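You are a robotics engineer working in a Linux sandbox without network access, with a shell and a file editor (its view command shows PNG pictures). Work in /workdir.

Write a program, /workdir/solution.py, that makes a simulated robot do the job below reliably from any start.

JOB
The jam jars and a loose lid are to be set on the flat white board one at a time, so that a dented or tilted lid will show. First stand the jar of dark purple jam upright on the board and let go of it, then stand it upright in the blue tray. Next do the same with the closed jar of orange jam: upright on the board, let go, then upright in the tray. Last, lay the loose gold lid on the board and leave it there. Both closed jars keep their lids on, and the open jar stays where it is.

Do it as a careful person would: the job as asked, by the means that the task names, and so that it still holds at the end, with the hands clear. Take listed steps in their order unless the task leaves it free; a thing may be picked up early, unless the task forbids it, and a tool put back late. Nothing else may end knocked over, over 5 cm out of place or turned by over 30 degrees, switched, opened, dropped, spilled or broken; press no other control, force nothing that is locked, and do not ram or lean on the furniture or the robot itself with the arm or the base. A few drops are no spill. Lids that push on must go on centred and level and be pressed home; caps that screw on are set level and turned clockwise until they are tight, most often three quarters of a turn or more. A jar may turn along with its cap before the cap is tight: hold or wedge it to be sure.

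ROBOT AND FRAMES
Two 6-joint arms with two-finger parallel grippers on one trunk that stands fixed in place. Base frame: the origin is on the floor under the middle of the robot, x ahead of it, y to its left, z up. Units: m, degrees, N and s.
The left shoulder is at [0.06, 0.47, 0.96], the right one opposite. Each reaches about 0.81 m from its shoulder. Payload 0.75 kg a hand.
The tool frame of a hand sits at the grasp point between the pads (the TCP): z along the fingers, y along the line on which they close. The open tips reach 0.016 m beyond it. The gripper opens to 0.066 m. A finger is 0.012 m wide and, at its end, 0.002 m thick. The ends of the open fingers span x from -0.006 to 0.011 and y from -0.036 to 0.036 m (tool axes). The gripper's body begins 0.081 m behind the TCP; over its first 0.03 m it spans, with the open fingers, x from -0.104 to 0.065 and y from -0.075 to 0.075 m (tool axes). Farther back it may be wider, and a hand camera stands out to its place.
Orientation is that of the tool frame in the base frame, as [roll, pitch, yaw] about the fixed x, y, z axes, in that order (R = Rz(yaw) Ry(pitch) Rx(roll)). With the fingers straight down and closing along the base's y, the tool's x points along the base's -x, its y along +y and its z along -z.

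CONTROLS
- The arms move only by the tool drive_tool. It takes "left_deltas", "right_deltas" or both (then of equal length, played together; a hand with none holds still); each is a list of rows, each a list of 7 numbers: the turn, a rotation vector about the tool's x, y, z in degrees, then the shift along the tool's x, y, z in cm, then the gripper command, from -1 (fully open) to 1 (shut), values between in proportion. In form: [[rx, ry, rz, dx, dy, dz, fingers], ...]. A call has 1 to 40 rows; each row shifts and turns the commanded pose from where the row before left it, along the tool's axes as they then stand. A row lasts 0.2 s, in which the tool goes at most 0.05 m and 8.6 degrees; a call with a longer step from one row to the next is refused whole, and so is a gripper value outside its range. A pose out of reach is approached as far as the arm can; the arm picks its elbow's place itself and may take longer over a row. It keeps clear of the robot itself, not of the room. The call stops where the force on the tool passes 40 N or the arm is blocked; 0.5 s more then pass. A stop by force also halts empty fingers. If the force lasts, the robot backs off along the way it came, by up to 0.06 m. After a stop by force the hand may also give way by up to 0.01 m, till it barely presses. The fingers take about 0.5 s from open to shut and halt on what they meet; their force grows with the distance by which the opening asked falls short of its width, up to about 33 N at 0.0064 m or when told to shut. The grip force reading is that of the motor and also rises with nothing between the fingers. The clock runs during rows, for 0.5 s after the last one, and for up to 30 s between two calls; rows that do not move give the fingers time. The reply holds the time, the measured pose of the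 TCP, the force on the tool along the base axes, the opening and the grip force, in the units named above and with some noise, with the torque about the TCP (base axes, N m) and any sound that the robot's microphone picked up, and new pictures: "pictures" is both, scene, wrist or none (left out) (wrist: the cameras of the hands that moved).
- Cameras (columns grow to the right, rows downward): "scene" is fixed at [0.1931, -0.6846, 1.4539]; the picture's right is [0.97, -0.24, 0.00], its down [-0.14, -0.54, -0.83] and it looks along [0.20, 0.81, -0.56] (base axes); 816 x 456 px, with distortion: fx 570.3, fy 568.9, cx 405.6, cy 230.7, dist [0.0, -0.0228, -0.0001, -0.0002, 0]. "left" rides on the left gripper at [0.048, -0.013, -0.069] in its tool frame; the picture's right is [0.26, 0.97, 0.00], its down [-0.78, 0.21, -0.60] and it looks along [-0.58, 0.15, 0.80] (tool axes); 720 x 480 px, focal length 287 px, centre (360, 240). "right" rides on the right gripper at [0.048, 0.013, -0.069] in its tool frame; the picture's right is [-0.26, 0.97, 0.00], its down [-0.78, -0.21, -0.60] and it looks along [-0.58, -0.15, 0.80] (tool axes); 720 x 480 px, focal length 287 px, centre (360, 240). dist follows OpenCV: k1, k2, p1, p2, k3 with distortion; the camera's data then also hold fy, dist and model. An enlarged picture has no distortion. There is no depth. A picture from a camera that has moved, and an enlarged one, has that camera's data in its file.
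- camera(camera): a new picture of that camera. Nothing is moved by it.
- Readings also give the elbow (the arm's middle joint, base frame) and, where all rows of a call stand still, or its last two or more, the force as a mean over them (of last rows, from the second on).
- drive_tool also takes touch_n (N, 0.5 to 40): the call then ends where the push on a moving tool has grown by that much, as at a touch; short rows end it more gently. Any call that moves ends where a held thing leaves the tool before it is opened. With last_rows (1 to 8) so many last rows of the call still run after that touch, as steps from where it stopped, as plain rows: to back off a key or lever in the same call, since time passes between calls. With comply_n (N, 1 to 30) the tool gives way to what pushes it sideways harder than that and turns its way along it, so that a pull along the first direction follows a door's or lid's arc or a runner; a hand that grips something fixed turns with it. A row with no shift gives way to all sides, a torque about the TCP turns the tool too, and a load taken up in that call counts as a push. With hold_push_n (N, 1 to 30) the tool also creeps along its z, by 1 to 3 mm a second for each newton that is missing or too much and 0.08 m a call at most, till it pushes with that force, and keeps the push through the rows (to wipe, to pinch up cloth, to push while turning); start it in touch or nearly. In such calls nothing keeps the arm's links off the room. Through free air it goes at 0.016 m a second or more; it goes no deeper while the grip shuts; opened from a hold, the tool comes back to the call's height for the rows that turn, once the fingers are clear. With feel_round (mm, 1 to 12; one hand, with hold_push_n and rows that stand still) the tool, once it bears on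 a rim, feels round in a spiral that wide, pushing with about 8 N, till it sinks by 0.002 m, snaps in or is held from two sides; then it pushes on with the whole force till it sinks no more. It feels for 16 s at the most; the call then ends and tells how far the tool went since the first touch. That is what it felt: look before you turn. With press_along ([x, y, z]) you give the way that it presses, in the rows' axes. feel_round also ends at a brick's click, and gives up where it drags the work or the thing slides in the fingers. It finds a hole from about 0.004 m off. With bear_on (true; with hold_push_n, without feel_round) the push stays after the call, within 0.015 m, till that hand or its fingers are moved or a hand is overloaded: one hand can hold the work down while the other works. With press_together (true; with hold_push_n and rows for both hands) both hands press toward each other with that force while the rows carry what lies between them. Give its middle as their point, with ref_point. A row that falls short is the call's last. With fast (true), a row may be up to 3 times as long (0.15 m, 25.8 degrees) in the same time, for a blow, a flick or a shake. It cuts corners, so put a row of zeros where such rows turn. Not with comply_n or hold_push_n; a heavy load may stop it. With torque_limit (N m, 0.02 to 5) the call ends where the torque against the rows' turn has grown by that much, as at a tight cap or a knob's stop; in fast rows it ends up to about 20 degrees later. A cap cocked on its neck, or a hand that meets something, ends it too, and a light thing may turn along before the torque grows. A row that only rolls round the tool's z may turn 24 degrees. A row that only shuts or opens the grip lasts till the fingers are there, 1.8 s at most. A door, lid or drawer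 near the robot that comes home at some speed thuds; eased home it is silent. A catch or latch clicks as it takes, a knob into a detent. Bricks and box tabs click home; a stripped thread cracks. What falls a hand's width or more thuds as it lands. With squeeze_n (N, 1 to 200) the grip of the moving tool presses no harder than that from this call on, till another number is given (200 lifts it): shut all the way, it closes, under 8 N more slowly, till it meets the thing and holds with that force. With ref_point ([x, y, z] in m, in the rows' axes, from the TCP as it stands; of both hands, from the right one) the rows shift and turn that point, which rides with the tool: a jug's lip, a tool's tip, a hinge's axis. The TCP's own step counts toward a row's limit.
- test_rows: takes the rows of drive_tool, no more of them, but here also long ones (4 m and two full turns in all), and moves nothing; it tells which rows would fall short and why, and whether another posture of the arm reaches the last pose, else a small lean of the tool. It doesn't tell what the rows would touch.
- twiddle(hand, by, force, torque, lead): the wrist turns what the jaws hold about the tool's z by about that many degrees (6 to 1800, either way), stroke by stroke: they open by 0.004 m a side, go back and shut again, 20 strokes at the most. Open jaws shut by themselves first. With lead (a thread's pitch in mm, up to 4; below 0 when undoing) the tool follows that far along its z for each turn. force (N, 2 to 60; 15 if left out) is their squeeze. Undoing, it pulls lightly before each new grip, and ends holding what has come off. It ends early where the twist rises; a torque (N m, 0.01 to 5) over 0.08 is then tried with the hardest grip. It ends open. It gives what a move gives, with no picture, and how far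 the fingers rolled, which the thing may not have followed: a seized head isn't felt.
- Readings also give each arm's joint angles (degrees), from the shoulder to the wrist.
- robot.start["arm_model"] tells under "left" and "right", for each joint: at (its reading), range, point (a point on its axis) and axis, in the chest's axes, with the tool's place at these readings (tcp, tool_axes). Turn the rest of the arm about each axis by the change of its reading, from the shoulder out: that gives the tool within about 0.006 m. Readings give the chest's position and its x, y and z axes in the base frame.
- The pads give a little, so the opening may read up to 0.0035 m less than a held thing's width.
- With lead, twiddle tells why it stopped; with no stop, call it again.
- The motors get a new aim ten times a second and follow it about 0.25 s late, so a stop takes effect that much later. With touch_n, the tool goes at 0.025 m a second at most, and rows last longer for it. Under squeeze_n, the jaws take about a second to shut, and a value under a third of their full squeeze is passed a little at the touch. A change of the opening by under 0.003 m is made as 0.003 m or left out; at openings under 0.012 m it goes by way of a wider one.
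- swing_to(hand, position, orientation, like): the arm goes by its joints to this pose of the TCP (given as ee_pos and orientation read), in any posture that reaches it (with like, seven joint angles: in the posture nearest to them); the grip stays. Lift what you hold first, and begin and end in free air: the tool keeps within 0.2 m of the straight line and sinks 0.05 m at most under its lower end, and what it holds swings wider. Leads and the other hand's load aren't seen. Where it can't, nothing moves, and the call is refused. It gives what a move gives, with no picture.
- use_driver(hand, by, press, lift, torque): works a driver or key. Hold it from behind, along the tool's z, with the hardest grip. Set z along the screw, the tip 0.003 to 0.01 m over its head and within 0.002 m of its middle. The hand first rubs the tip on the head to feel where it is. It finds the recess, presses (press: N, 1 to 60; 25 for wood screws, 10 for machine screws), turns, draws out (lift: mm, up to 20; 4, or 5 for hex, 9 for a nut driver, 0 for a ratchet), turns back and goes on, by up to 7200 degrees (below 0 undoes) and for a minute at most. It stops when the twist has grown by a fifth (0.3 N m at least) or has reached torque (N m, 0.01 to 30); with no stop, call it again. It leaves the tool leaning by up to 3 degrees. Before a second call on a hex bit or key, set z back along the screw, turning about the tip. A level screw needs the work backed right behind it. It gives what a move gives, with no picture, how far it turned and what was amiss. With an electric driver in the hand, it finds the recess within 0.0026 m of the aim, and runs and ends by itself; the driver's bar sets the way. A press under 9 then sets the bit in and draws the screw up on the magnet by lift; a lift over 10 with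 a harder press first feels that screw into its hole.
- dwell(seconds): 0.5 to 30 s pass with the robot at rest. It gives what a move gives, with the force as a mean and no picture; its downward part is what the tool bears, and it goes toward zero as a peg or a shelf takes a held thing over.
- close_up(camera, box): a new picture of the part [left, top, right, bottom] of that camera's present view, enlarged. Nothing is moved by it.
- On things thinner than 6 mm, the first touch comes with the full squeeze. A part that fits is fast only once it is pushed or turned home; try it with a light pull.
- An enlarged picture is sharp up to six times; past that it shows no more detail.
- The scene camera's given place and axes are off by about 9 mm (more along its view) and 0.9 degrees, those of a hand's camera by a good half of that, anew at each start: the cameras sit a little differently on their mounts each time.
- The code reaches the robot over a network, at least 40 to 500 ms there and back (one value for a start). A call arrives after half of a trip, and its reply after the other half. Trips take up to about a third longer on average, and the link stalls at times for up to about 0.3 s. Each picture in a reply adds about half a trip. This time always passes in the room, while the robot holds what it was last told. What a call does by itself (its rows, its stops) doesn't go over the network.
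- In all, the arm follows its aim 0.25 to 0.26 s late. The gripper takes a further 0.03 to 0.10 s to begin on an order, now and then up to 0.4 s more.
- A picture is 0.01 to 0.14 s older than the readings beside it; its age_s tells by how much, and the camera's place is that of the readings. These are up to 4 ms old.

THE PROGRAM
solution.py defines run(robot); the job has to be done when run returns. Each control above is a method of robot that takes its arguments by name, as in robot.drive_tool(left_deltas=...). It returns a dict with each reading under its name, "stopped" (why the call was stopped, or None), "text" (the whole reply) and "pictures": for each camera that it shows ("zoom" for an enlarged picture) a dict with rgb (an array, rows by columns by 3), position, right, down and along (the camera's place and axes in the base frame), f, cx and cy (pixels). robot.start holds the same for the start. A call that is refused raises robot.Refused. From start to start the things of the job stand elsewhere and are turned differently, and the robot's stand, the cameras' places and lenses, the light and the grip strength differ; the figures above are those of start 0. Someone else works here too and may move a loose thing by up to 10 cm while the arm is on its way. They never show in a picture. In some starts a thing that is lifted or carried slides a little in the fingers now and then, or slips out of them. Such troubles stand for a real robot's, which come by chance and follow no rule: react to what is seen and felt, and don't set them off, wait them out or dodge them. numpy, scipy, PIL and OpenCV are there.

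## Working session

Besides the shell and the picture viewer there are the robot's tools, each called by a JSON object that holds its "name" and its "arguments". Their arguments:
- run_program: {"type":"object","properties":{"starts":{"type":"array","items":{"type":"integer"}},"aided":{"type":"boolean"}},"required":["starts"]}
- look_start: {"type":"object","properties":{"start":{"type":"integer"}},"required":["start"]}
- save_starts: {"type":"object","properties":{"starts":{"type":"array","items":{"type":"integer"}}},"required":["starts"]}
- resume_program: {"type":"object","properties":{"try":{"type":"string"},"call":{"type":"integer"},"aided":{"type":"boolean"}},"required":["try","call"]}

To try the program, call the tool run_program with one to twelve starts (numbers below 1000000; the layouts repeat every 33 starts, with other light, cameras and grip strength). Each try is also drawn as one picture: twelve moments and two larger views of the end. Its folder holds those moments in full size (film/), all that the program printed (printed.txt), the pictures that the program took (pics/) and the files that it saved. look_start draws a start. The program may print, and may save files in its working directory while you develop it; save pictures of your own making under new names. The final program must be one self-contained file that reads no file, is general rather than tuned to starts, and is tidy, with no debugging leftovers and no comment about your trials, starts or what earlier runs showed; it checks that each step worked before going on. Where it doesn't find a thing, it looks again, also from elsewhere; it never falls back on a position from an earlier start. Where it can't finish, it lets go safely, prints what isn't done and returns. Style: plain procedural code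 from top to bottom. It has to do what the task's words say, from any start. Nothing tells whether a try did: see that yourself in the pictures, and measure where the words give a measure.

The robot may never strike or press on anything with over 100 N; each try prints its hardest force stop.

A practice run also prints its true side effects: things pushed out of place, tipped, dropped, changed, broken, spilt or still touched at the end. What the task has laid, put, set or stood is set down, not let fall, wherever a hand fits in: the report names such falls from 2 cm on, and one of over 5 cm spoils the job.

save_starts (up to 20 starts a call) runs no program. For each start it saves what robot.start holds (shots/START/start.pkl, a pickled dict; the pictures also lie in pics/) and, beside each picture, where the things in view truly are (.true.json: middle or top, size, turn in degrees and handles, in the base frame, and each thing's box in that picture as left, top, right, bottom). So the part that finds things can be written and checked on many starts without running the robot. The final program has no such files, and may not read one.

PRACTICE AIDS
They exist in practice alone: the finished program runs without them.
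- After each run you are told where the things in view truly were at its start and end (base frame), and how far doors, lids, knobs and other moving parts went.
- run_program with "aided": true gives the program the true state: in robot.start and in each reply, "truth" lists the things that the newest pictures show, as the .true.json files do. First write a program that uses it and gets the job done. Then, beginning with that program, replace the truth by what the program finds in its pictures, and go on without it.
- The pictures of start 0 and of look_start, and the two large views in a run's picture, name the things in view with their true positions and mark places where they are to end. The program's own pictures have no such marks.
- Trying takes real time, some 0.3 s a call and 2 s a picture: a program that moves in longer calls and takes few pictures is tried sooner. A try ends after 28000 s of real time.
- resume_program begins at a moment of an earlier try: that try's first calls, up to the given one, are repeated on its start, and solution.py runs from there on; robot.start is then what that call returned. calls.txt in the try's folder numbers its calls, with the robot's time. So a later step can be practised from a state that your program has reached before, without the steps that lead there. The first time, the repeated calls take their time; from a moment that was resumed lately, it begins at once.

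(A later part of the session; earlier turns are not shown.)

```bash
cd /workdir && sed -n 1,480p dev/act.py
```

```text
HANDS = ("left", "right")
OTHER = {"left": "right", "right": "left"}
SIDE = {"left": 1, "right": -1}
SHOULDER = {"left": np.array([0.06, 0.47, 0.96]), "right": np.array([0.06, -0.47, 0.96])}
ARM_LENGTH, HAND_LENGTH = 0.606, 0.2
EASY_STRETCH, MOST_STRETCH = 0.51, 0.58
TRAVEL_Z = 1.04
TRAY_FLOOR = 0.004
HEIGHT = {"purple": JAR_LID_Z, "orange": JAR_LID_Z, "loose": 0.0075}
ERROR_SPREAD = np.r_[np.radians([1.0, 1.0, 0.0, 1.0, 2.2, 2.2, 2.2]), 0.002, 0.002, 0.003, np.radians([0.6, 0.6, 0.6])]
SLACK = np.radians([0.12, 0.9, 0.0, 0.45, 0.1, 0.22, 0.05])
LOOKOUTS = ((0, 1.16, 0), (0, 1.17, -0.06), (-0.10, 1.18, 0), (0.10, 1.13, 0.02), (0, 1.08, 0.05), (0.16, 1.2, -0.04))
OVERVIEWS = ((0.27, 0.30, 1.19, -10, 10), (0.19, 0.10, 1.19, -45, 8), (0.27, 0.18, 1.18, 0, 0), (0.19, 0.16, 1.19, -45, -8), (0.30, 0.12, 1.13, 15, 15))
JARS = ("purple", "orange", "open")
# The fingers are sent only a little under a lid's width, so they cannot snap shut and fling a jar that leaves them.
OPEN, GRIP = -1.0, 1 - 2 * 0.0565 / OPEN_GAP
UPRIGHT = np.cos(np.radians(12))
PIVOT = np.array([0.003, 0.0, 0.006])
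FALLEN_STAGES = (0.1, 0.048, 0.018, 0.0)


class Trouble(Exception):
    """A step did not work out."""


def error_map(state, hand, reading):
    """How an arm's errors (its joints' offsets, a shift and a twist) displace and turn the hand in a posture."""
    model = state["arms"][hand]
    points, axes = np.vstack([model["point"], model["tcp"]]), np.array(model["axis"], float)
    for k, angle in enumerate(np.radians(np.subtract(reading[hand + "_joint angles"], model["at"]))):
        swing = turn(axes[k] * angle)
        points[k + 1:] = (points[k + 1:] - points[k]) @ swing.T + points[k]
        axes[k + 1:] = axes[k + 1:] @ swing.T
    joints = np.c_[np.cross(axes, points[-1] - points[:-1]), axes].T
    return np.c_[joints, np.eye(6, 3), np.r_[np.zeros((3, 3)), tool_pose(reading, hand)[1]]]


def hand_pose(state, hand):
    tcp, tool = tool_pose(state["reading"], hand)
    error = error_map(state, hand, state["reading"]) @ state["errors"][hand]
    return tcp + error[:3], turn(error[3:]) @ tool


def hand_axes(heading, tilt):
    """Fingers leaning from straight down by tilt toward a heading (radians), and closing across it."""
    return turn(UP * heading) @ turn([0, -tilt, 0]) @ np.diag([-1.0, 1.0, -1.0])


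def bearing(hand, point):
    return np.arctan2(point[1] - SHOULDER[hand][1], point[0] - SHOULDER[hand][0])


def level(heading):
    return np.array([np.cos(heading), np.sin(heading), 0.0])


def stretch(hand, tcp, axes):
    return np.linalg.norm(tcp - HAND_LENGTH * axes[:, 2] - SHOULDER[hand])


def forearm(hand, tcp, axes):
    """The direction from the elbow to the wrist in a pose."""
    arm = tcp - HAND_LENGTH * axes[:, 2] - SHOULDER[hand]
    slope = np.arcsin(arm[2] / np.linalg.norm(arm)) - np.arccos(min(np.linalg.norm(arm) / ARM_LENGTH, 1))
    return np.cos(slope) * level(np.arctan2(arm[1], arm[0])) + np.sin(slope) * UP


def wrist_bend(hand, tcp, axes):
    """How far the fingers dip below the line of the forearm, and how far they point aside from it (sines)."""
    along = forearm(hand, tcp, axes)
    aside = np.cross(UP, along) / np.linalg.norm(along[:2])
    return axes[:, 2] @ np.cross(aside, along), axes[:, 2] @ aside


def strain(hand, name, tcp, axes):
    """A cost for holding a thing in a pose: the arm loses its feel when its elbow or its wrist is nearly straight."""
    reach, (dip, aside) = stretch(hand, tcp, axes), wrist_bend(hand, tcp, axes)
    if reach > MOST_STRETCH + 0.008 or dip < -0.3 * abs(aside) or np.hypot(dip, aside) < 0.12:
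        return np.inf
    easy = EASY_STRETCH + 0.025 * (name == "loose")
    return (max(reach - easy, 0) / 0.015) ** 2 + (max(0.25 - np.hypot(dip, aside), 0) / 0.06) ** 2 + (min(dip, 0) / 0.1) ** 2


def drive(state, hand, rows, **options):
    """Runs rows, and keeps track of where each joint's command now lies in the slack of its friction."""
    rows, before = np.array(rows, float), state["reading"]
    try:
        reply = state["robot"].drive_tool(**{hand + "_deltas": np.c_[rows, np.full(len(rows), state["grip"][hand])].tolist()}, **options)
    except state["robot"].Refused as refusal:
        raise Trouble(f"a move of the {hand} hand was refused: {refusal}")
    state["reading"], state["settled"][hand] = {**before, **reply}, not rows.any()
    tool = tool_pose(before, hand)[1]
    asked = np.r_[tool @ rows[:, 3:].sum(0) / 100, tool @ np.radians(rows[:, :3].sum(0))]
    asked = np.linalg.lstsq(error_map(state, hand, before)[:, :7], asked, rcond=0.01)[0]
    turned = np.radians(np.subtract(reply[hand + "_joint angles"], before[hand + "_joint angles"]))
    slack = np.where(np.abs(turned) > 0.006, np.sign(turned) * SLACK, state["slack"][hand] + asked - turned)
    state["slack"][hand] = np.clip(slack, -SLACK, SLACK) * (not reply["stopped"])
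    return reply["stopped"]


def step_toward(state, hand, tcp, axes, pace):
    """One soft call toward a pose. A joint that has to turn back is helped across the slack of its friction."""
    now, tool = hand_pose(state, hand)
    wish = np.r_[tcp - now, Rotation.from_matrix(axes @ tool.T).as_rotvec()]
    jacobian = error_map(state, hand, state["reading"])[:, :7]
    needed = np.linalg.lstsq(jacobian, wish, rcond=0.01)[0]
    extra = np.clip(np.sign(needed) * SLACK - state["slack"][hand], -1.5 * np.abs(needed), 1.5 * np.abs(needed))
    wish += jacobian @ extra
    tool = tool_pose(state["reading"], hand)[1]
    way, swing = wish[:3], tool.T @ wish[3:]
    count = min(38, int(max(np.linalg.norm(way) / pace, np.linalg.norm(swing) / np.radians(7))) + 1)
    shares = np.r_[0.5, np.ones(count - 1), 0.5] / count if count > 1 else np.ones(1)
    rows = []
    for share in shares:
        rows.append([*np.degrees(swing * share), *(100 * share * tool.T @ way)])
        tool = tool @ turn(swing * share)
    return drive(state, hand, rows)


def move(state, hand, tcp, axes, within=0.004, pace=0.04, calls=5):
    """Goes to a pose and corrects for the lag of the soft joints. Far out, their friction alone can stop a call."""
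    stops = 0
    for _ in range(calls):
        far = stretch(hand, tcp, axes) > EASY_STRETCH - 0.015 and state["grip"][hand] == GRIP
        stopped = step_toward(state, hand, tcp, axes, min(pace, 0.006) if far or stops else pace)
        now, tool = hand_pose(state, hand)
        stops += bool(stopped)
        if state["grip"][hand] == GRIP and not holding(state, hand):
            raise Trouble(f"the {hand} hand lost what it held")
        if stopped and (stops > 2 or stretch(hand, now, tool) < EASY_STRETCH - 0.025):
            raise Trouble(f"the {hand} hand was stopped")
        if np.linalg.norm(now - tcp) < within and Rotation.from_matrix(tool.T @ axes).magnitude() < 0.025:
            return
    if np.linalg.norm(now - tcp) > 0.025:
        raise Trouble(f"the {hand} hand did not get where it should")


def travel(state, hand, tcp, axes, within=0.01):
    """Takes an empty hand to a pose by way of the free air above the jars."""
    now, tool = hand_pose(state, hand)
    if np.linalg.norm(now - tcp) < within and Rotation.from_matrix(tool.T @ axes).magnitude() < 0.04:
        return
    if now[2] < TRAVEL_Z - 0.02:
        move(state, hand, in_reach(hand, np.r_[now[:2], TRAVEL_Z], tool), tool, within=0.02)
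    if tcp[2] < TRAVEL_Z - 0.02:
        move(state, hand, in_reach(hand, np.r_[tcp[:2], TRAVEL_Z], axes), axes, within=0.02)
    move(state, hand, tcp, axes, within)


def in_reach(hand, tcp, axes):
    """The pose's place, drawn in toward the shoulder where the arm would be too straight."""
    for _ in range(60):
        if stretch(hand, tcp, axes) <= MOST_STRETCH - 0.005:
            break
        tcp = tcp - 0.005 * level(bearing(hand, tcp))
    return tcp


def set_grip(state, hand, grip, squeeze=200):
    state["grip"][hand] = grip
    drive(state, hand, np.zeros((2, 6)), squeeze_n=squeeze)


def view_of(state, hand, picture, reading):
    """A hand camera's picture, with its pose corrected by what is known of that hand's errors."""
    view = make_view(picture, reading, hand, state["mount"][hand])
    mapping = error_map(state, hand, reading)
    error = mapping @ state["errors"][hand]
    tcp, twist = view["tcp"] + error[:3], turn(error[3:])
    return dict(view, tcp=tcp, tool=twist @ view["tool"], axes=view["axes"] @ twist.T, error_map=mapping,
                position=tcp + twist @ (view["position"] - view["tcp"]))


def photograph(state, hand):
    if not state["settled"][hand]:
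        drive(state, hand, np.zeros((1, 6)))
    return state["robot"].camera(camera=hand)["pictures"][hand], state["reading"]


def look(state, hand):
    return view_of(state, hand, *photograph(state, hand))


def lookout(hand, point, variant=0):
    """A pose on the hand's own side, clear of the other hand's work, from which a point shows above the fingers."""
    aside, height, closer = LOOKOUTS[variant]
    heading = bearing(hand, point)
    distance = np.clip(np.linalg.norm(point[:2] - SHOULDER[hand][:2]) - 0.27, 0.27, 0.38) + closer
    tcp = np.r_[SHOULDER[hand][:2], height] + distance * level(heading) + aside * level(heading + SIDE[hand] * np.pi / 2)
    way = np.r_[point[:2], COUNTER_Z + 0.03] - tcp
    tilt = np.arctan2(np.linalg.norm(way[:2]) + 0.07, 0.02 - way[2]) - np.radians(11)
    return tcp, hand_axes(np.arctan2(way[1], way[0]), max(tilt, 0.0))


def overview(hand, variant=0):
    """A pose high above the counter. The first one is where an idle hand rests."""
    x, y, z, heading, tilt = OVERVIEWS[variant]
    return np.array([x, y * SIDE[hand], z]), hand_axes(np.radians(heading * SIDE[hand]), np.radians(tilt))


def close_look(hand, point):
    """A pose just above the jars' height from which a point shows at short range."""
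    heading = bearing(hand, point)
    for tilt in np.radians(np.arange(10, 46, 5)):
        axes = hand_axes(heading, tilt)
        tcp = np.r_[point[:2], 1.01] - level(heading) * ((1.065 - point[2]) * np.tan(tilt + 0.3) - 0.065)
        if stretch(hand, tcp, axes) < EASY_STRETCH + 0.04:
            break
    return in_reach(hand, tcp, axes), axes


def sightings(view):
    """The things that a view shows well: for each, its lid's middle and axis, or its four corners."""
    seen = {}
    for lid in find_lids(view):
        sight = lid["centre"] - view["position"]
        if lid["kind"] and lid["seen"] > 0.8 and sight[2] < -0.35 * np.linalg.norm(sight):
            seen[lid["kind"]] = dict(lid, points=lid["centre"][None])
    for name, found in (("board", find_board(view, 0.01)), ("tray", find_tray(view, 0.01))):
        if found and found["whole"]:
            seen[name] = found
    return seen


def model_points(name, pose):
    size = {"board": BOARD_SIZE, "tray": TRAY_SIZE}.get(name)
    return placed(np.array([UP * HEIGHT[name]]) if size is None else rectangle(size, size[2]), pose)


def pose_from(points):
    side = points[0] - points[1 % len(points)]
    return np.r_[points.mean(0)[:2], np.arctan2(side[1], side[0])]


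def adjust(records):
    """Finds the arms' errors and the things' poses with which all sightings agree."""
    names = sorted({name for _, _, seen in records for name in seen})
    poses = []
    for name in names:
        guesses = np.array([pose_from(seen[name]["points"]) for _, _, seen in records if name in seen])
        poses.append(guesses[np.linalg.norm(guesses[:, :2] - np.median(guesses[:, :2], 0), axis=1).argmin()])

    def unpack(x):
        return dict(zip(HANDS, x[:26].reshape(2, 13) * ERROR_SPREAD)), dict(zip(names, poses + x[26:].reshape(-1, 3) * 0.1))

    def misfit(x):
        errors, places = unpack(x)
        parts = []
        for hand, view, seen in records:
            error = view["error_map"] @ errors[hand]
            twist = turn(error[3:])
            for name, found in seen.items():
                pose = places[name]
                expected = (model_points(name, pose) - view["tcp"] - error[:3]) @ twist + view["tcp"] - view["position"]
                if np.cos(pose_from(found["points"])[2] - pose[2]) < 0:
                    expected = np.roll(expected, 2, axis=0)
                sight = found["points"] - view["position"]
                ranges, wanted = (np.linalg.norm(v, axis=1, keepdims=True) for v in (sight, expected))
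                noise = np.hypot(0.008, 0.0015 / ranges) * np.sqrt(len(sight))
                parts += [(sight / ranges - expected / wanted) / noise, (ranges / wanted - 1) / 0.03 / np.sqrt(len(sight))]
                if "axis" in found and ranges < 0.2:
                    parts.append((twist @ found["axis"])[:2] / 0.025)
        misfits = np.concatenate([part.ravel() for part in parts])
        return np.r_[x, np.sign(misfits) * softness * np.sqrt(np.log1p((misfits / softness) ** 2))]

    x = np.zeros(26 + 3 * len(names))
    for softness in (6, 2):
        x = least_squares(misfit, x, max_nfev=15).x
    return unpack(x)


def survey(state):
    """Looks over the counter with both hands; calibrates their cameras and finds where everything stands."""
    robot, shots, records = state["robot"], [], []

    def shoot(hand, pose):
        travel(state, hand, *pose)
        shots.append((hand, *photograph(state, hand)))

    def study():
        for hand, picture, reading in shots[len(records):]:
            view = view_of(state, hand, picture, reading)
            records.append((hand, view, sightings(view)))

    def count(name, hand=None):
        return sum(name in seen for by, _, seen in records if hand in (None, by))

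    def guess(name):
        return np.median([seen[name]["points"].mean(0) for _, _, seen in records if name in seen], axis=0)

    park(state)
    for hand in HANDS:
        pictures = [(robot.start["pictures"][hand], robot.start)]
        for variant in range(len(OVERVIEWS)):
            shoot(hand, overview(hand, variant))
            pictures.append(shots[-1][1:])
            mount, share = calibrate_mount([make_view(*picture, hand, np.zeros(3)) for picture in pictures])
            if share > (1, 1, 0.8, 0.65, 0.5)[variant]:
                break
        else:
            raise Trouble(f"the {hand} camera does not show its fingertips")
        state["mount"][hand] = mount
        travel(state, hand, *overview(hand), within=0.03)
    study()
    for variant in (3, 4):
        for hand in HANDS:
            if not all(count(name) for name in ("board", *HEIGHT)):
                shoot(hand, overview(hand, variant))
                study()
                travel(state, hand, *overview(hand), within=0.03)
    for name in ("tray", "board"):
        for hand in HANDS:
            for variant in (0, 3, 2, 4, 5):
                place = guess(name) if count(name) else np.array([0.6 if name == "tray" else 0.4, 0.05, COUNTER_Z])
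                shoot(hand, lookout(hand, place, variant))
                study()
                if name in records[-1][2]:
                    break
        if not count(name):
            raise Trouble(f"the {name} was not found")
    for hand in HANDS:
        jars = [guess(name) for name in ("purple", "orange") if count(name)]
        for place in [guess("board")] + sorted(jars, key=lambda jar: np.linalg.norm(jar - SHOULDER[hand]))[:1]:
            shoot(hand, close_look(hand, place))
        travel(state, hand, *overview(hand), within=0.03)
    study()
    state["errors"], poses = adjust(records)
    for name, pose in poses.items():
        state["things"][name] = model_points(name, pose)[0] if name in HEIGHT else pose
    closed = [state["things"][name] for name in ("purple", "orange") if name in poses]
    places = [find_open_jar(view_of(state, *shot), closed) for shot in shots]
    places = [place for place in places if place is not None]
    if places:
        state["things"]["open"] = np.median(places, axis=0)


def support_height(state, places):
    """How high above the counter the surface at places is."""
    on_board, in_tray = inside(state["things"]["board"], BOARD_SIZE, places) > 0, inside(state["things"]["tray"], TRAY_SIZE, places) > 0
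    return np.maximum(on_board * BOARD_SIZE[2], in_tray * TRAY_FLOOR)


def inside(pose, size, points):
    """How far points lie inside a rectangle, seen from above (below 0: outside)."""
    local = np.abs((np.asarray(points)[..., :2] - pose[:2]) @ turn(UP * pose[2])[:2, :2]) - size[:2] / 2
    return -np.linalg.norm(np.maximum(local, 0), axis=-1) - np.minimum(local.max(-1), 0)


def note_lids(state, view, wanted):
    """Notes the place of each wanted lid that a view shows well away from where it was thought; gives those seen."""
    names = []
    for lid in sorted(find_lids(view), key=lambda lid: -lid["seen"]):
        name, sight = lid["kind"], lid["centre"] - view["position"]
        distance = np.linalg.norm(sight)
        if name not in wanted or name in names or lid["seen"] < 0.75 or sight[2] > -0.3 * distance:
            continue
        z = COUNTER_Z + support_height(state, lid["centre"]) + HEIGHT[name]
        centre = view["position"] + sight * (z - view["position"][2]) / sight[2]
        if abs(lid["centre"][2] - z) < 0.012 + 0.04 * distance and in_work_area(centre):
            names.append(name)
            if np.linalg.norm(centre - state["things"].get(name, np.inf)) > 0.006 + 0.03 * distance ** 2 / -sight[2]:
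                state["things"][name] = centre
    return names


def evidence_for(state, view, name, reach=np.inf):
    """What in a view speaks for a jar, leaving out the other things that are within a reach of the camera."""
    others = [other for other in (*JARS, "loose")
              if other != name and np.linalg.norm(state["things"].get(other, np.inf) - view["position"]) < reach]
    shapes = [state["things"][other] + (LID_SHAPE * 1.1 if other == "loose" else np.vstack(JAR_RINGS)) for other in others]
    return jar_evidence(view, name, shapes)


def spot_in(state, view, name):
    """If a view shows a thing, notes where its lid is and gives its axis."""
    standing = name in note_lids(state, view, (name, "purple", "orange"))
    if name != "loose":
        evidence = evidence_for(state, view, name)
        jar = fit_jar(view, evidence, state["things"][name], UP) if standing else find_jar(view, evidence)
        if jar and jar["axis"][2] < (UPRIGHT if standing else 0.9):
            state["things"][name] = jar["centre"]
            return jar["axis"]
    return UP if standing else None


def search(state, name):
    """Looks for a thing from where the hands are, then toward where it was last seen, then all over the counter."""
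    last = state["things"].get(name)
    hands = sorted(HANDS, key=lambda hand: 0 if last is None else np.linalg.norm(last - SHOULDER[hand]))
    looks = [(hand, None) for hand in sorted(HANDS, key=lambda hand: hand_pose(state, hand)[0][2])]
    if last is not None:
        looks += [(hand, lookout(hand, last)) for hand in hands]
    looks += [(hand, overview(hand, variant)) for variant in (1, 2, 0, 3, 4) for hand in hands]
    if last is not None:
        looks += [(hand, close_look(hand, last)) for hand in hands] + [(hand, lookout(hand, last, 5)) for hand in hands]
    for hand, pose in looks:
        if pose:
            travel(state, OTHER[hand], *overview(OTHER[hand]), within=0.03)
            travel(state, hand, *pose, within=0.02)
        axis = spot_in(state, look(state, hand), name)
        if axis is not None:
            return axis
    raise Trouble(f"the {name} lid was not found")


def goal_in_view(state, view, goal):
    """Checks the board or the tray against a view and notes a new pose if it was moved; False if it does not show."""
    pose = state["things"][goal]
    if goal == "board":
        found = fit_board(view, *shade_and_cover(view), np.r_[pose, 0, 0, 0], 0.004) or find_board(view, 0.004)
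    else:
        blue = colour_masks(view)["blue"] > 0
        wide, narrow = (filled(view, placed(TRAY_SHAPE * [scale, scale, 1], pose)) for scale in (1.1, 0.9))
        bare = view["colour"].min(2) > 0.6
        if blue[narrow].mean() > 0.4 and blue[~wide].sum() < 0.03 * blue.sum() and bare[narrow].mean() < 0.1:
            return True
        found = find_tray(view, 0.004)
    if not found or not found["whole"]:
        return False
    size = BOARD_SIZE if goal == "board" else TRAY_SIZE
    sight = found["points"] - view["position"]
    seen = pose_from(view["position"] + sight * (COUNTER_Z + size[2] - view["position"][2]) / sight[:, 2:])
    if np.linalg.norm(seen[:2] - pose[:2]) > 0.008 or abs(np.sin(seen[2] - pose[2])) > 0.1:
        state["things"][goal] = seen
    return True


def gripper_points():
    points = []
    for back in np.arange(0, 0.097, 0.012):
        for x in (max(-0.001 - 0.36 * back, -0.03), min(0.009 + 0.19 * back, 0.025)):
            points += [[x, side * y, 0.016 - back] for side in (-1, 1) for y in (0.033, min(0.036 + 0.5 * back, 0.075))]
    points += [[x, y, z] for x in np.linspace(-0.104, 0.065, 8) for y in np.linspace(-0.075, 0.075, 7) for z in (-0.081, -0.111)]
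    points += [[x, y, -0.06] for x in (0.04, 0.06) for y in (-0.025, 0, 0.025)]
    points += [[x, y, z] for x in (-0.05, 0.05) for y in (-0.05, 0, 0.05) for z in (-0.15, -0.19, -0.23)]
    return np.array(points)


GRIPPER = gripper_points()


def arm_points(hand, tcp, axes):
    elbow = np.linspace(0, ARM_LENGTH / 2, 8)[:, None] * forearm(hand, tcp, axes)
    return np.r_[tcp + GRIPPER @ axes.T, tcp - HAND_LENGTH * axes[:, 2] - elbow]


def watch_goal(state, plan, held=None):
    """Has the idle hand look at the board or the tray, from a place that is out of the working hand's way."""
    hand, worker, goal = OTHER[plan["hand"]], plan["hand"], plan["goal"]
    busy = np.concatenate([arm_points(worker, *pose) for pose in plan["poses"] + [hand_pose(state, worker)]])
    poses = [lookout(hand, state["things"][goal], variant) for variant in range(len(LOOKOUTS))] + [overview(hand, 3)] if goal else []
    for pose in [pose for pose in poses if cdist(arm_points(hand, *pose), busy).min() > 0.085] + [overview(hand)]:
        travel(state, hand, *pose, within=0.02)
        view = look(state, hand)
        if goal and goal_in_view(state, view, goal):
            note_lids(state, view, {"purple", "orange"} - {held})
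            return


def clearance(state, name, tcp, axes):
    """The least gap between the gripper and the things round it, apart from the one that it handles."""
    points = tcp + GRIPPER @ axes.T
    height, in_tray, finger = points[:, 2] - COUNTER_Z, inside(state["things"]["tray"], TRAY_SIZE, points), GRIPPER[:, 2] > -0.05
    gaps = [height[~finger].min() - BOARD_SIZE[2],
            np.maximum(np.where(finger, np.abs(in_tray - 0.002) - 0.002, -in_tray), height - TRAY_SIZE[2]).min()]
    for jar in JARS:
        if jar != name and jar in state["things"]:
            offset = points - state["things"][jar]
            gaps.append(np.maximum(np.linalg.norm(offset[:, :2], axis=1) - JAR_RADIUS, offset[:, 2] - 0.007).min())
    return min(gaps)


def grip_point(name, tilt):
    """Where in the tool's frame a lid's middle is to be: the tips end just under a jar's lid, or just over the counter."""
    depth = 0.005 if name == "loose" else 0.013
    ahead = 0.003 if name == "loose" else 0.0
    return FINGER_TIP[1] * [1, 0, 1] + hand_axes(0, tilt).T @ [ahead, 0, depth]
```

```bash
cd /workdir && sed -n 481,970p dev/act.py
```

```text
def approach_stages(name):
    """Distance back and up from the grasp for each stop on the way in."""
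    return ((0.04, 0.07), (0.02, 0.022), (0.008, 0.007), (0, 0)) if name == "loose" else ((0.07, 0.06), (0.03, 0.016), (0.013, 0.005), (0, 0))


def stance(state, hand, name, centre, tilt, rise):
    """The cheapest heading for holding a lid at a place, and its cost; the hand also has to get in and out there."""
    best = (np.inf, None)
    for swerve in np.radians([0, 12, -12, 25, -25, 40, -40]):
        heading = bearing(hand, centre) + swerve
        axes = hand_axes(heading, tilt)
        tcp = centre - axes @ grip_point(name, tilt)
        cost = 3 * abs(swerve) + max(strain(hand, name, tcp, axes), strain(hand, name, tcp + UP * rise, axes))
        if cost >= best[0]:
            continue
        gap = min(clearance(state, name, tcp - back * level(heading) + up * UP, axes) for back, up in approach_stages(name))
        cost += (max(0.025 - gap, 0) / 0.01) ** 2
        if gap > 0.004 and cost < best[0]:
            best = (cost, heading)
    return best


def tray_spots(state, name):
    """Places for a jar in the tray. The first jar gets the farther of two that lie well apart and are easy to reach."""
    room = TRAY_SIZE[:2] / 2 - JAR_RADIUS - 0.017
    grid = np.array([[x, y, 0] for x in np.linspace(-1, 1, 5) for y in np.linspace(-1, 1, 7)]) * [*room, 0]
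    spots = placed(grid, state["things"]["tray"])[:, :2]
    distance = np.min([np.linalg.norm(spots - SHOULDER[hand][:2], axis=1) for hand in HANDS], axis=0)
    cost = (np.maximum(distance - 0.62, 0) / 0.04) ** 2 + 0.5 * np.max(np.abs(grid[:, :2]) / room, axis=1) ** 2
    there = [state["things"][jar][:2] for jar in JARS if jar != name and jar in state["things"]
             and inside(state["things"]["tray"], TRAY_SIZE, state["things"][jar]) > 0]
    apart = np.linalg.norm(spots[:, None] - (np.array(there) if there else spots), axis=2)
    crowding = np.where(apart < 0.092, np.inf, (np.maximum(0.125 - apart, 0) / 0.015) ** 2)
    if there:
        cost = cost + crowding.sum(1)
    else:
        way = np.linalg.norm(spots - state["things"]["board"][:2], axis=1)
        cost = cost + np.min(cost + crowding + 20 * np.maximum(way - way[:, None], 0), axis=1)
    return [(cost[k], spots[k]) for k in np.argsort(cost)[:6] if np.isfinite(cost[k])]


def free_spots(state, name, near):
    """Places round a point where a thing can stand for a while: flat, clear of the rest, and not toward the counter's edge."""
    things = state["things"]
    spots = near[:2] + np.mgrid[-0.18:0.181:0.015, -0.18:0.181:0.015].reshape(2, -1).T
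    on_board, in_tray = inside(things["board"], BOARD_SIZE, spots), inside(things["tray"], TRAY_SIZE, spots)
    gaps = [np.abs(in_tray) - JAR_RADIUS - 0.006, np.where(on_board > JAR_RADIUS, 0.015, -on_board - JAR_RADIUS)]
    gaps += [np.linalg.norm(spots - things[other][:2], axis=1) - 2 * JAR_RADIUS - 0.012 * (other != "loose")
             for other in (*JARS, "loose") if other != name and other in things]
    gap = np.min(gaps, axis=0)
    cost = np.linalg.norm(spots - near[:2], axis=1) / 0.03 + (np.maximum(0.025 - gap, 0) / 0.012) ** 2
    cost[(gap < 0.008) | (spots[:, 0] < min(things["board"][0], things[name][0])) | (np.abs(spots[:, 1]) > 0.4)] = np.inf
    chosen = []
    for k in np.argsort(cost):
        if np.isfinite(cost[k]) and all(np.linalg.norm(spots[k] - spot) > 0.05 for _, spot in chosen):
            chosen.append((cost[k], spots[k]))
    return chosen[:12]


def goal_centres(state, name, goal, near):
    """Where the lid's middle may be once the thing stands on its goal, or with no goal near a point; each with a cost."""
    if goal == "board":
        spots = [(0.0, state["things"]["board"][:2])]
    else:
        spots = tray_spots(state, name) if goal else free_spots(state, name, near)
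    return [(cost, np.r_[spot, COUNTER_Z + support_height(state, spot) + HEIGHT[name]]) for cost, spot in spots]


def best_end(state, hand, name, centres, tilt):
    """The cost, the lid's place and the hand's heading of the easiest way to set a thing down."""
    options = [(extra, centre, *stance(state, hand, name, centre, tilt, 0.05)) for extra, centre in centres]
    return min(((extra + cost, centre, heading) for extra, centre, cost, heading in options),
               key=lambda option: option[0], default=(np.inf, None, None))


def distance_out(hand, place):
    return np.linalg.norm(place[:2] - SHOULDER[hand][:2])


def plan_transfer(state, name, start, goal, near=None, hands=HANDS):
    """Chooses the hand and the tilt with which a thing can be both taken and set down; None if there are none."""
    best, centres = (np.inf,), goal_centres(state, name, goal, near)
    for hand in hands:
        for tilt in np.radians(np.arange(20, 67, 4)):
            cost, heading = stance(state, hand, name, start, tilt, 0.04)
            cost += ((np.degrees(tilt) - 30) / 14) ** 2 + 4 * state["setbacks"][hand]
            if cost < best[0]:
                end_cost, end, end_heading = best_end(state, hand, name, centres, tilt)
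                if np.isfinite(end_cost) and name != "loose" and distance_out(hand, end) < distance_out(hand, start):
                    cost += (max(stretch(hand, start, hand_axes(heading, tilt)) - 0.47, 0) / 0.02) ** 2
                if cost + end_cost < best[0]:
                    best = (cost + end_cost, hand, tilt, [(start, heading), (end, end_heading)])
    if not np.isfinite(best[0]):
        return None
    _, hand, tilt, ends = best
    poses = [(np.r_[place[:2], z] - back * level(heading), hand_axes(heading, tilt))
             for place, heading in ends for z, back in ((place[2], 0), (TRAVEL_Z, 0), (TRAVEL_Z, 0.07))]
    return {"hand": hand, "tilt": tilt, "heading": ends[0][1], "poses": poses, "goal": goal, "near": near}


def plan_watched(state, name, goal):
    """Plans the way to the goal, or else to a place nearer to it, and checks with the idle hand that nothing has moved."""
    things, watched = state["things"], None
    for _ in range(3):
        plan = plan_transfer(state, name, things[name], goal)
        plan = plan or plan_transfer(state, name, things[name], None, (things[name][:2] + things[goal][:2]) / 2)
        if plan is None:
            raise Trouble(f"no hand can take the {name} lid to the {goal}")
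        if watched != (plan["hand"], *things[goal], *things[name]):
            watched = (plan["hand"], *things[goal], *things[name])
            watch_goal(state, plan)
    return plan


def fallen_clearance(state, name, axis, tcp, axes):
    """The least gap between the gripper and everything round it, the body of a fallen jar included."""
    points = tcp + GRIPPER @ axes.T
    local = (points - state["things"][name]) @ jar_axes(axis)
    body = np.maximum(np.linalg.norm(local[:, :2], axis=1) - JAR_RADIUS, np.abs(local[:, 2] + 0.062) - 0.04)
    ground = points[:, 2] - COUNTER_Z - support_height(state, points)
    return min(clearance(state, name, tcp, axes) + 0.005, body.min(), ground.min())


def fallen_grips(axis):
    """Hand axes that close across the lid of a fallen jar, on a line that is not steep; each with a cost."""
    for around in np.radians(np.arange(0, 360, 10)):
        across = jar_axes(axis) @ level(around)
        for angle in np.radians(np.arange(-120, 121, 10)):
            fingers = turn(across * angle) @ -axis
            if abs(across[2]) < 0.72 and fingers[2] < -0.25:
                yield (across[2] / 0.4) ** 2 + (max(abs(angle) - 1.5, 0) / 0.35) ** 2, np.c_[np.cross(across, fingers), across, fingers]


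def plan_righting(state, name, axis):
    """Chooses how to take a fallen jar by its lid, where to let it swing upright, and how to stand it down."""
    centre = state["things"][name]
    hang = centre - 0.05 * axis
    by_rim = abs(inside(state["things"]["tray"], TRAY_SIZE, hang)) < 0.09
    hang[2] = COUNTER_Z + (TRAY_SIZE[2] if by_rim else BOARD_SIZE[2]) + 0.112
    options = []
    for hand in HANDS:
        plan = plan_transfer(state, name, hang, None, hang, [hand])
        for cost, axes in fallen_grips(axis) if plan else ():
            roll = axes[:, 1] @ level(bearing(hand, centre) + np.pi / 2)
            cost += 1 - roll + 4 * state["setbacks"][hand] + max(strain(hand, name, place - axes @ PIVOT, axes) for place in (centre, hang))
            if roll > -0.4 and np.isfinite(cost):
                poses = [(centre - axes @ (PIVOT + UP * back), axes) for back in FALLEN_STAGES] + [(hang - axes @ PIVOT, axes)]
                gap = min(fallen_clearance(state, name, axis, *pose) for pose in poses[:-1])
                if gap > 0.001:
                    options.append((cost + (max(0.016 - gap, 0) / 0.005) ** 2, dict(plan, axes=axes, poses=plan["poses"] + poses)))
    if not options:
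        raise Trouble(f"no hand can reach the lid of the fallen {name} jar")
    plan = min(options, key=lambda option: option[0])[1]
    watch_goal(state, plan)
    return plan


def nearest_lid(view, place, within):
    """The lid that a view shows best close to where one is expected."""
    near = np.linalg.norm(place - view["position"]) < NEAR
    expected = fit_lid(view, goldness(view, near), free_pixels(view, 3).astype(np.float32), place)
    lids = find_lids(view) + ([dict(expected, kind=None)] if expected and expected["seen"] > 0.6 else [])
    lids = [lid for lid in lids if np.linalg.norm(lid["centre"] - place) < within]
    return max(lids, key=lambda lid: lid["seen"] + 0.1 * bool(lid["kind"]), default=None)


def back_away(state, hand):
    """Lifts the open fingers off a lid and draws them back to where the camera has it in view."""
    tcp, axes = hand_pose(state, hand)
    move(state, hand, tcp + 0.03 * UP, axes, within=0.01, pace=0.012)
    move(state, hand, tcp + 0.05 * np.cross(UP, axes[:, 1]) + 0.05 * UP, axes, within=0.012, pace=0.02)


def grasp(state, name, plan):
    """Closes in on a lid by the hand's own camera and shuts the fingers on it."""
    hand, axes = plan["hand"], hand_axes(plan["heading"], plan["tilt"])
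    ahead, planned = level(plan["heading"]), state["things"][name]
    centre, stages = planned, approach_stages(name)
    for number, (back, up) in enumerate(stages):
        offset = up * UP - back * ahead - axes @ grip_point(name, plan["tilt"])
        across, along = ((0.012, 0.015), (0.0012, 0.004), (0.001, 0.003), (0.0015, 0.002))[number]
        for _ in range(6):
            if number == 0:
                travel(state, hand, centre + offset, axes)
            else:
                move(state, hand, centre + offset, axes, within=0.002, pace=0.012, calls=2)
            view = look(state, hand)
            lid = nearest_lid(view, centre, 0.03 if number == 0 else 0.015)
            if lid is None and number == 3:
                lid = {"centre": centre, "kind": name}
            if lid is None or lid["kind"] not in (name, None) or np.linalg.norm(lid["centre"] - planned) > 0.035:
                raise Trouble(f"the {name} lid is not where it was")
            centre = lid["centre"]
            error = turn(-UP * plan["heading"]) @ (centre + offset - view["tcp"])
            if abs(error[1]) < across and abs(error[2]) < along and abs(error[0]) < 1.5 * along:
                break
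        else:
            if abs(error[1]) > across + 0.001 or np.linalg.norm(error) > 2.5 * along:
                raise Trouble(f"the {hand} hand did not line up with the {name} lid")
    offsets = COUNTER_Z + support_height(state, centre + ring(0.02, 0, 8)) + HEIGHT[name] - centre[2]
    correction = np.clip(offsets[np.abs(offsets).argmin()], -0.005, 0.005)
    state["errors"][hand][9] += correction
    state["things"][name] = centre + correction * UP
    set_grip(state, hand, GRIP, 15 if name == "loose" else 200)
    if not holding(state, hand):
        raise Trouble(f"the fingers missed the {name} lid")


def grasp_fallen(state, name, axis, plan):
    """Closes in on the lid of a fallen jar along the fingers, and shuts them across it."""
    hand, axes, centre = plan["hand"], plan["axes"], state["things"][name]
    for number, back in enumerate(FALLEN_STAGES):
        within = np.array([[0.012, 0.012, 0.015], [0.004, 0.002, 0.006], [0.003, 0.002, 0.005], [0.003, 0.003, 0.003]])[number]
        for _ in range(5):
            if number == 0:
                travel(state, hand, centre - axes @ (PIVOT + UP * back), axes)
            else:
                move(state, hand, centre - axes @ (PIVOT + UP * back), axes, within=0.002, pace=0.012, calls=2)
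            view = look(state, hand)
            evidence = evidence_for(state, view, name, np.linalg.norm(centre - view["position"]) if number else np.inf)
            jar = fit_jar(view, evidence, centre, axis) or (find_jar(view, evidence) if number < 2 else {"centre": centre})
            if jar is None or np.linalg.norm(jar["centre"] - state["things"][name]) > 0.045 or jar.get("axis", axis) @ axis < 0.85:
                raise Trouble(f"the fallen {name} jar is not where it was")
            centre = jar["centre"]
            if number < 2 and jar["jam"] > 0.06:
                axis = jar["axis"]
                axes = turn(np.cross(axis, axes[:, 1]) * (axis @ axes[:, 1])) @ axes
            error = np.abs(axes.T @ (centre - view["tcp"]) - PIVOT - UP * back)
            if np.all(error < within) and abs(view["tool"][:, 1] @ axes[:, 2]) + abs(view["tool"][:, 1] @ axes[:, 0]) < 0.08:
                break
        else:
            if np.any(error > 2 * within):
                raise Trouble(f"the {hand} hand did not line up with the fallen {name} jar")
    plan["near"] = plan["near"] + (centre - state["things"][name]) * [1, 1, 0]
    state["things"][name], plan["axes"] = centre, axes
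    set_grip(state, hand, GRIP)
    if not holding(state, hand):
        raise Trouble(f"the fingers missed the fallen {name} jar")


def swing_upright(state, name, plan):
    """Lifts a fallen jar's lid over its middle, turns the hand level and eases the grip till the jar hangs straight."""
    hand, hang = plan["hand"], plan["near"]
    for place, axes in ((state["things"][name] + 0.025 * UP, plan["axes"]), (hang, plan["axes"]), (hang, hand_axes(plan["heading"], plan["tilt"]))):
        haul(state, hand, place - axes @ PIVOT, axes)
    state["things"][name] = hang
    for squeeze in (9, 6.5, 4.5):
        set_grip(state, hand, GRIP, squeeze)
        view = look(state, hand)
        lid = nearest_lid(view, view["tcp"] + view["tool"] @ PIVOT, 0.025)
        if lid and lid["axis"][2] > np.cos(0.12):
            break
    set_grip(state, hand, GRIP)


def holding(state, hand):
    return state["grip"][hand] == GRIP and 0.0578 < state["reading"][hand + "_finger_gap"] < 0.064


def lid_in_hand(state, hand, name, tilt):
    """Where the held lid's middle is in the tool's frame."""
    view = look(state, hand)
    lid = nearest_lid(view, view["tcp"] + view["tool"] @ grip_point(name, tilt), 0.025)
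    if not holding(state, hand):
        raise Trouble(f"the {name} lid slipped out of the fingers")
    return grip_point(name, tilt) if lid is None else (view["tool"].T @ (lid["centre"] - view["tcp"])) * [1, 0, 1]


def lifted(state, name, plan, end, height):
    """Where a thing is lifted to. A far arm lifts best by its elbow alone, which also takes the thing outward."""
    hand, start = plan["hand"], state["things"][name]
    place = np.r_[start[:2], COUNTER_Z + height + HEIGHT[name]]
    way = np.clip(distance_out(hand, end) - distance_out(hand, start) + 0.008, 0, 0.55 * max(place[2] - start[2], 0))
    drifted = place + way * level(bearing(hand, start))
    free = abs(inside(state["things"]["tray"], TRAY_SIZE, drifted)) > JAR_RADIUS + 0.003
    return drifted if free and stretch(hand, start, hand_axes(plan["heading"], plan["tilt"])) > 0.46 else place


def stops_on(state, track):
    """Which points of a track to stop at, none over an edge; and how high each must be for the stretch that follows it."""
    on_board, in_tray = inside(state["things"]["board"], BOARD_SIZE, track), inside(state["things"]["tray"], TRAY_SIZE, track)
    over_edge = (np.abs(on_board + 0.012) < 0.022) | (np.abs(in_tray) < JAR_RADIUS)
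    length = np.r_[0, np.cumsum(np.linalg.norm(np.diff(track[:, :2], axis=0), axis=1))]
    stops = [0]
    while stops[-1] < len(track) - 1:
        ahead = np.arange(stops[-1] + 1, len(track))
        cost = np.abs(length[ahead] - length[stops[-1]] - 0.05) + 0.06 * over_edge[ahead] - 0.025 * (ahead == ahead[-1])
        stops.append(ahead[cost.argmin()])
    tops = np.maximum(BOARD_SIZE[2] * (on_board > -JAR_RADIUS - 0.015), TRAY_SIZE[2] * (in_tray > -JAR_RADIUS - 0.015))
    return stops, np.maximum.accumulate(tops)[stops[1:] + stops[-1:]] + 0.014


def route(state, name, plan, end, end_heading):
    """Stops (place, heading) for carrying a thing low, clear of the other things."""
    things, hand, tilt, start = state["things"], plan["hand"], plan["tilt"], state["things"][name]
    across = np.cross(UP, end - start) / (np.linalg.norm((end - start)[:2]) + 1e-6)
    swerves = plan["heading"] - bearing(hand, start), end_heading - bearing(hand, end)
    shares, best = np.linspace(0, 1, 31)[:, None], (np.inf, None)
    for bulge in (0, 0.03, -0.03, 0.06, -0.06, 0.1, -0.1, 0.14, -0.14):
        track = start + shares * (end - start) + bulge * np.sin(np.pi * shares) * across
        if track[:, 0].min() < min(start[0], end[0]) - 0.01:
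            continue
        for least in (0, 0.07, 0.135):
            first = lifted(state, name, plan, end, max(stops_on(state, track)[1][0], least))
            places = track + (1 - shares) * (first - start)
            stops, heights = stops_on(state, places)
            places[:, 2] = COUNTER_Z + HEIGHT[name] + np.maximum(heights, least)[np.searchsorted(stops, range(len(places)))]
            places = np.stack([np.interp(range(len(places)), stops, places[stops, k]) for k in range(3)], axis=1)
            headings = [bearing(hand, place) + swerve for place, swerve in zip(places, np.interp(shares[:, 0], (0, 1), swerves))]
            poses = [(place - hand_axes(heading, tilt) @ grip_point(name, tilt), hand_axes(heading, tilt))
                     for place, heading in zip(places[::2], headings[::2])]
            gaps = [np.linalg.norm(places[2:, :2] - things[jar][:2], axis=1).min() - 2 * JAR_RADIUS
                    for jar in JARS if jar != name and jar in things and least < 0.13]
            gap = min(gaps + [clearance(state, name, *pose) for pose in poses])
            cost = 40 * max(heights[-1], least) + 20 * least + 10 * abs(bulge) + (max(0.03 - gap, 0) / 0.012) ** 2
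            cost += min(max(strain(hand, name, *pose) for pose in poses), 40) / 4
            if gap > 0.004 and cost < best[0] and max(stretch(hand, *pose) for pose in poses) < MOST_STRETCH + 0.012:
                best = (cost, [(places[k], headings[k]) for k in stops])
    if best[1] is None:
        raise Trouble(f"there is no free way for the {name} lid")
    return best[1]


def haul(state, hand, tcp, axes):
    """Takes a held thing to about a pose, but not too low."""
    for _ in range(5):
        move(state, hand, tcp, axes, within=0.011, pace=0.015, calls=6)
        if hand_pose(state, hand)[0][2] > tcp[2] - 0.005:
            return


def carry_to(state, name, plan, end, end_heading):
    """Lifts the held thing and takes it over a place; gives the pose for setting it down, or None if the goal moved."""
    hand, tilt, goal, things = plan["hand"], plan["tilt"], plan["goal"], state["things"]
    held, goal_pose = lid_in_hand(state, hand, name, tilt), things.get(goal)
    for place, heading in route(state, name, plan, end, end_heading):
        axes = hand_axes(heading, tilt)
        haul(state, hand, place - axes @ held, axes)
        things[name], plan["heading"] = place, heading
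        before, held = held, lid_in_hand(state, hand, name, tilt)
        if (axes @ (before - held))[2] > 0.003:
            haul(state, hand, place - axes @ held, axes)
        if goal and goal_in_view(state, look(state, OTHER[hand]), goal) and things[goal] is not goal_pose:
            return None
    return end - axes @ held, axes


def deliver(state, name, plan):
    """Carries the held thing to its goal, which the other hand watches, and lowers it until it stands there."""
    hand, goal = plan["hand"], plan["goal"]
    for _ in range(4):
        cost, end, end_heading = best_end(state, hand, name, goal_centres(state, name, goal, plan["near"]), plan["tilt"])
        if not np.isfinite(cost):
            raise Trouble(f"there is no place for the {name} lid with this grip")
        pose = carry_to(state, name, plan, end, end_heading)
        if pose:
            left_over = lower(state, hand, *pose)
            state["things"][name] = end + left_over * UP
            if not holding(state, hand):
                raise Trouble(f"the {name} lid slipped out of the fingers")
            if abs(left_over) < 0.009 or not goal:
                return
            before = state["things"][goal]
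            watch_goal(state, plan, name)
            if left_over < 0 and state["things"][goal] is before:
                return
    raise Trouble(f"the {name} lid does not come to rest on the {goal}")


def lower(state, hand, tcp, axes):
    """Lowers the held thing in small steps until it is borne, and takes the push off. Gives the height left over tcp."""
    stalled = 0.0
    for _ in range(40):
        before = hand_pose(state, hand)[0]
        gap, aside = before[2] - tcp[2], np.linalg.norm((tcp - before)[:2])
        step = 0.001 if gap > 0.003 and aside > max(0.003, gap / 2) else np.clip(gap / 2.5, 0.003, 0.01)
        stopped = step_toward(state, hand, np.r_[(tcp if gap > 0.003 else before)[:2], before[2] - step], axes, 0.005)
        sunk = before[2] - hand_pose(state, hand)[0][2]
        stalled = 0.0 if stopped or sunk > 0.45 * step else stalled + step - sunk
        signs = int(gap - sunk < 0.003) + int(state["reading"][hand + "_force"][2] > 4)
        if not holding(state, hand) or stalled > (0.04, 0.018, 0.005)[signs]:
            break
    if stalled > 0:
        drive(state, hand, [[0, 0, 0, *(100 * min(stalled, 0.012) * tool_pose(state["reading"], hand)[1].T @ UP)]])
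    return hand_pose(state, hand)[0][2] - tcp[2]


def stands_on(state, hand, name, goal):
    """Checks by the hand that let go of it that a thing stands upright and well inside its goal."""
    view = look(state, hand)
    lid = nearest_lid(view, state["things"][name], 0.04)
    if lid is None:
        return False
    floor, size, margin = (BOARD_SIZE[2], BOARD_SIZE, 0.03) if goal == "board" else (TRAY_FLOOR, TRAY_SIZE, JAR_RADIUS)
    state["things"][name] = np.r_[lid["centre"][:2], COUNTER_Z + support_height(state, lid["centre"]) + HEIGHT[name]]
    return (abs(lid["centre"][2] - COUNTER_Z - floor - HEIGHT[name]) < 0.009 and lid["axis"][2] > np.cos(0.14)
            and inside(state["things"][goal], size, lid["centre"]) > margin)


def recover(state, name, plan):
    """After a mishap: sets down what is still held on the nearest free spot. Tells whether it did."""
    hand = plan["hand"]
    if not holding(state, hand):
        return False
    try:
        deliver(state, name, dict(plan, goal=None, near=hand_pose(state, hand)[0]))
    except Trouble:
        if holding(state, hand):
            tcp, axes = hand_pose(state, hand)
            lower(state, hand, np.r_[tcp[:2], COUNTER_Z + support_height(state, tcp) + HEIGHT[name]], axes)
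    return holding(state, hand)


def let_go(state, hand):
    if state["grip"][hand] == GRIP:
        set_grip(state, hand, OPEN)
    for _ in range(3):
        try:
            if hand_pose(state, hand)[0][2] < TRAVEL_Z - 0.05:
                back_away(state, hand)
            return
        except Trouble as trouble:
            print(f"Trying again: {trouble}")


def transfer(state, name, goal):
    """Stands a thing on its goal and lets go of it. A jar that has fallen is first stood up; a failed step is tried again."""
    state["setbacks"], unplanned = dict.fromkeys(HANDS, 0), 0
    for attempt in range(9):
        plan, set_down = None, True
        try:
            axis = search(state, name) if attempt or name not in state["things"] else UP
            if axis[2] < UPRIGHT:
                plan = plan_righting(state, name, axis)
                grasp_fallen(state, name, axis, plan)
                swing_upright(state, name, plan)
            else:
                plan = plan_watched(state, name, goal)
                grasp(state, name, plan)
            deliver(state, name, plan)
        except Trouble as trouble:
            unplanned += plan is None
            if unplanned > 2:
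                raise
            print(f"Trying again: {trouble}")
            if plan is None:
                park(state)
                continue
            state["setbacks"][plan["hand"]] += 1
            set_down = recover(state, name, plan)
        let_go(state, plan["hand"])
        if set_down and stands_on(state, plan["hand"], name, goal):
            return
    raise Trouble(f"the {name} lid could not be brought to the {goal}")


def in_place(state, name, goal):
    """Looks once more whether a thing stands on its goal."""
    upright = search(state, name)[2] > 0.8
    return upright and inside(state["things"][goal], BOARD_SIZE if goal == "board" else TRAY_SIZE, state["things"][name]) > 0.015


def park(state):
    for hand in sorted(HANDS, key=lambda hand: -hand_pose(state, hand)[0][2]):
        travel(state, hand, *overview(hand), within=0.03)


def run(robot):
    state = {"robot": robot, "reading": robot.start, "arms": robot.start["arm_model"], "things": {},
             "grip": dict.fromkeys(HANDS, OPEN), "settled": dict.fromkeys(HANDS, False), "mount": dict.fromkeys(HANDS, np.zeros(3)),
             "errors": dict.fromkeys(HANDS, np.zeros(13)), "slack": dict.fromkeys(HANDS, np.zeros(7))}
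    steps = [("purple", "board"), ("purple", "tray"), ("orange", "board"), ("orange", "tray"), ("loose", "board")]
    try:
        survey(state)
        for _ in range(3):
            while steps:
                transfer(state, *steps[0])
                steps.pop(0)
            park(state)
            steps = [step for step in dict(purple="tray", orange="tray", loose="board").items() if not in_place(state, *step)]
            if not steps:
                break
    except (Trouble, robot.Refused) as trouble:
        print(f"Stopped: {trouble}")
    print(f"Not done: {steps}" if steps else "Done.")
    try:
        park(state)
    except (Trouble, robot.Refused) as trouble:
        print(f"The hands are not parked: {trouble}")
```

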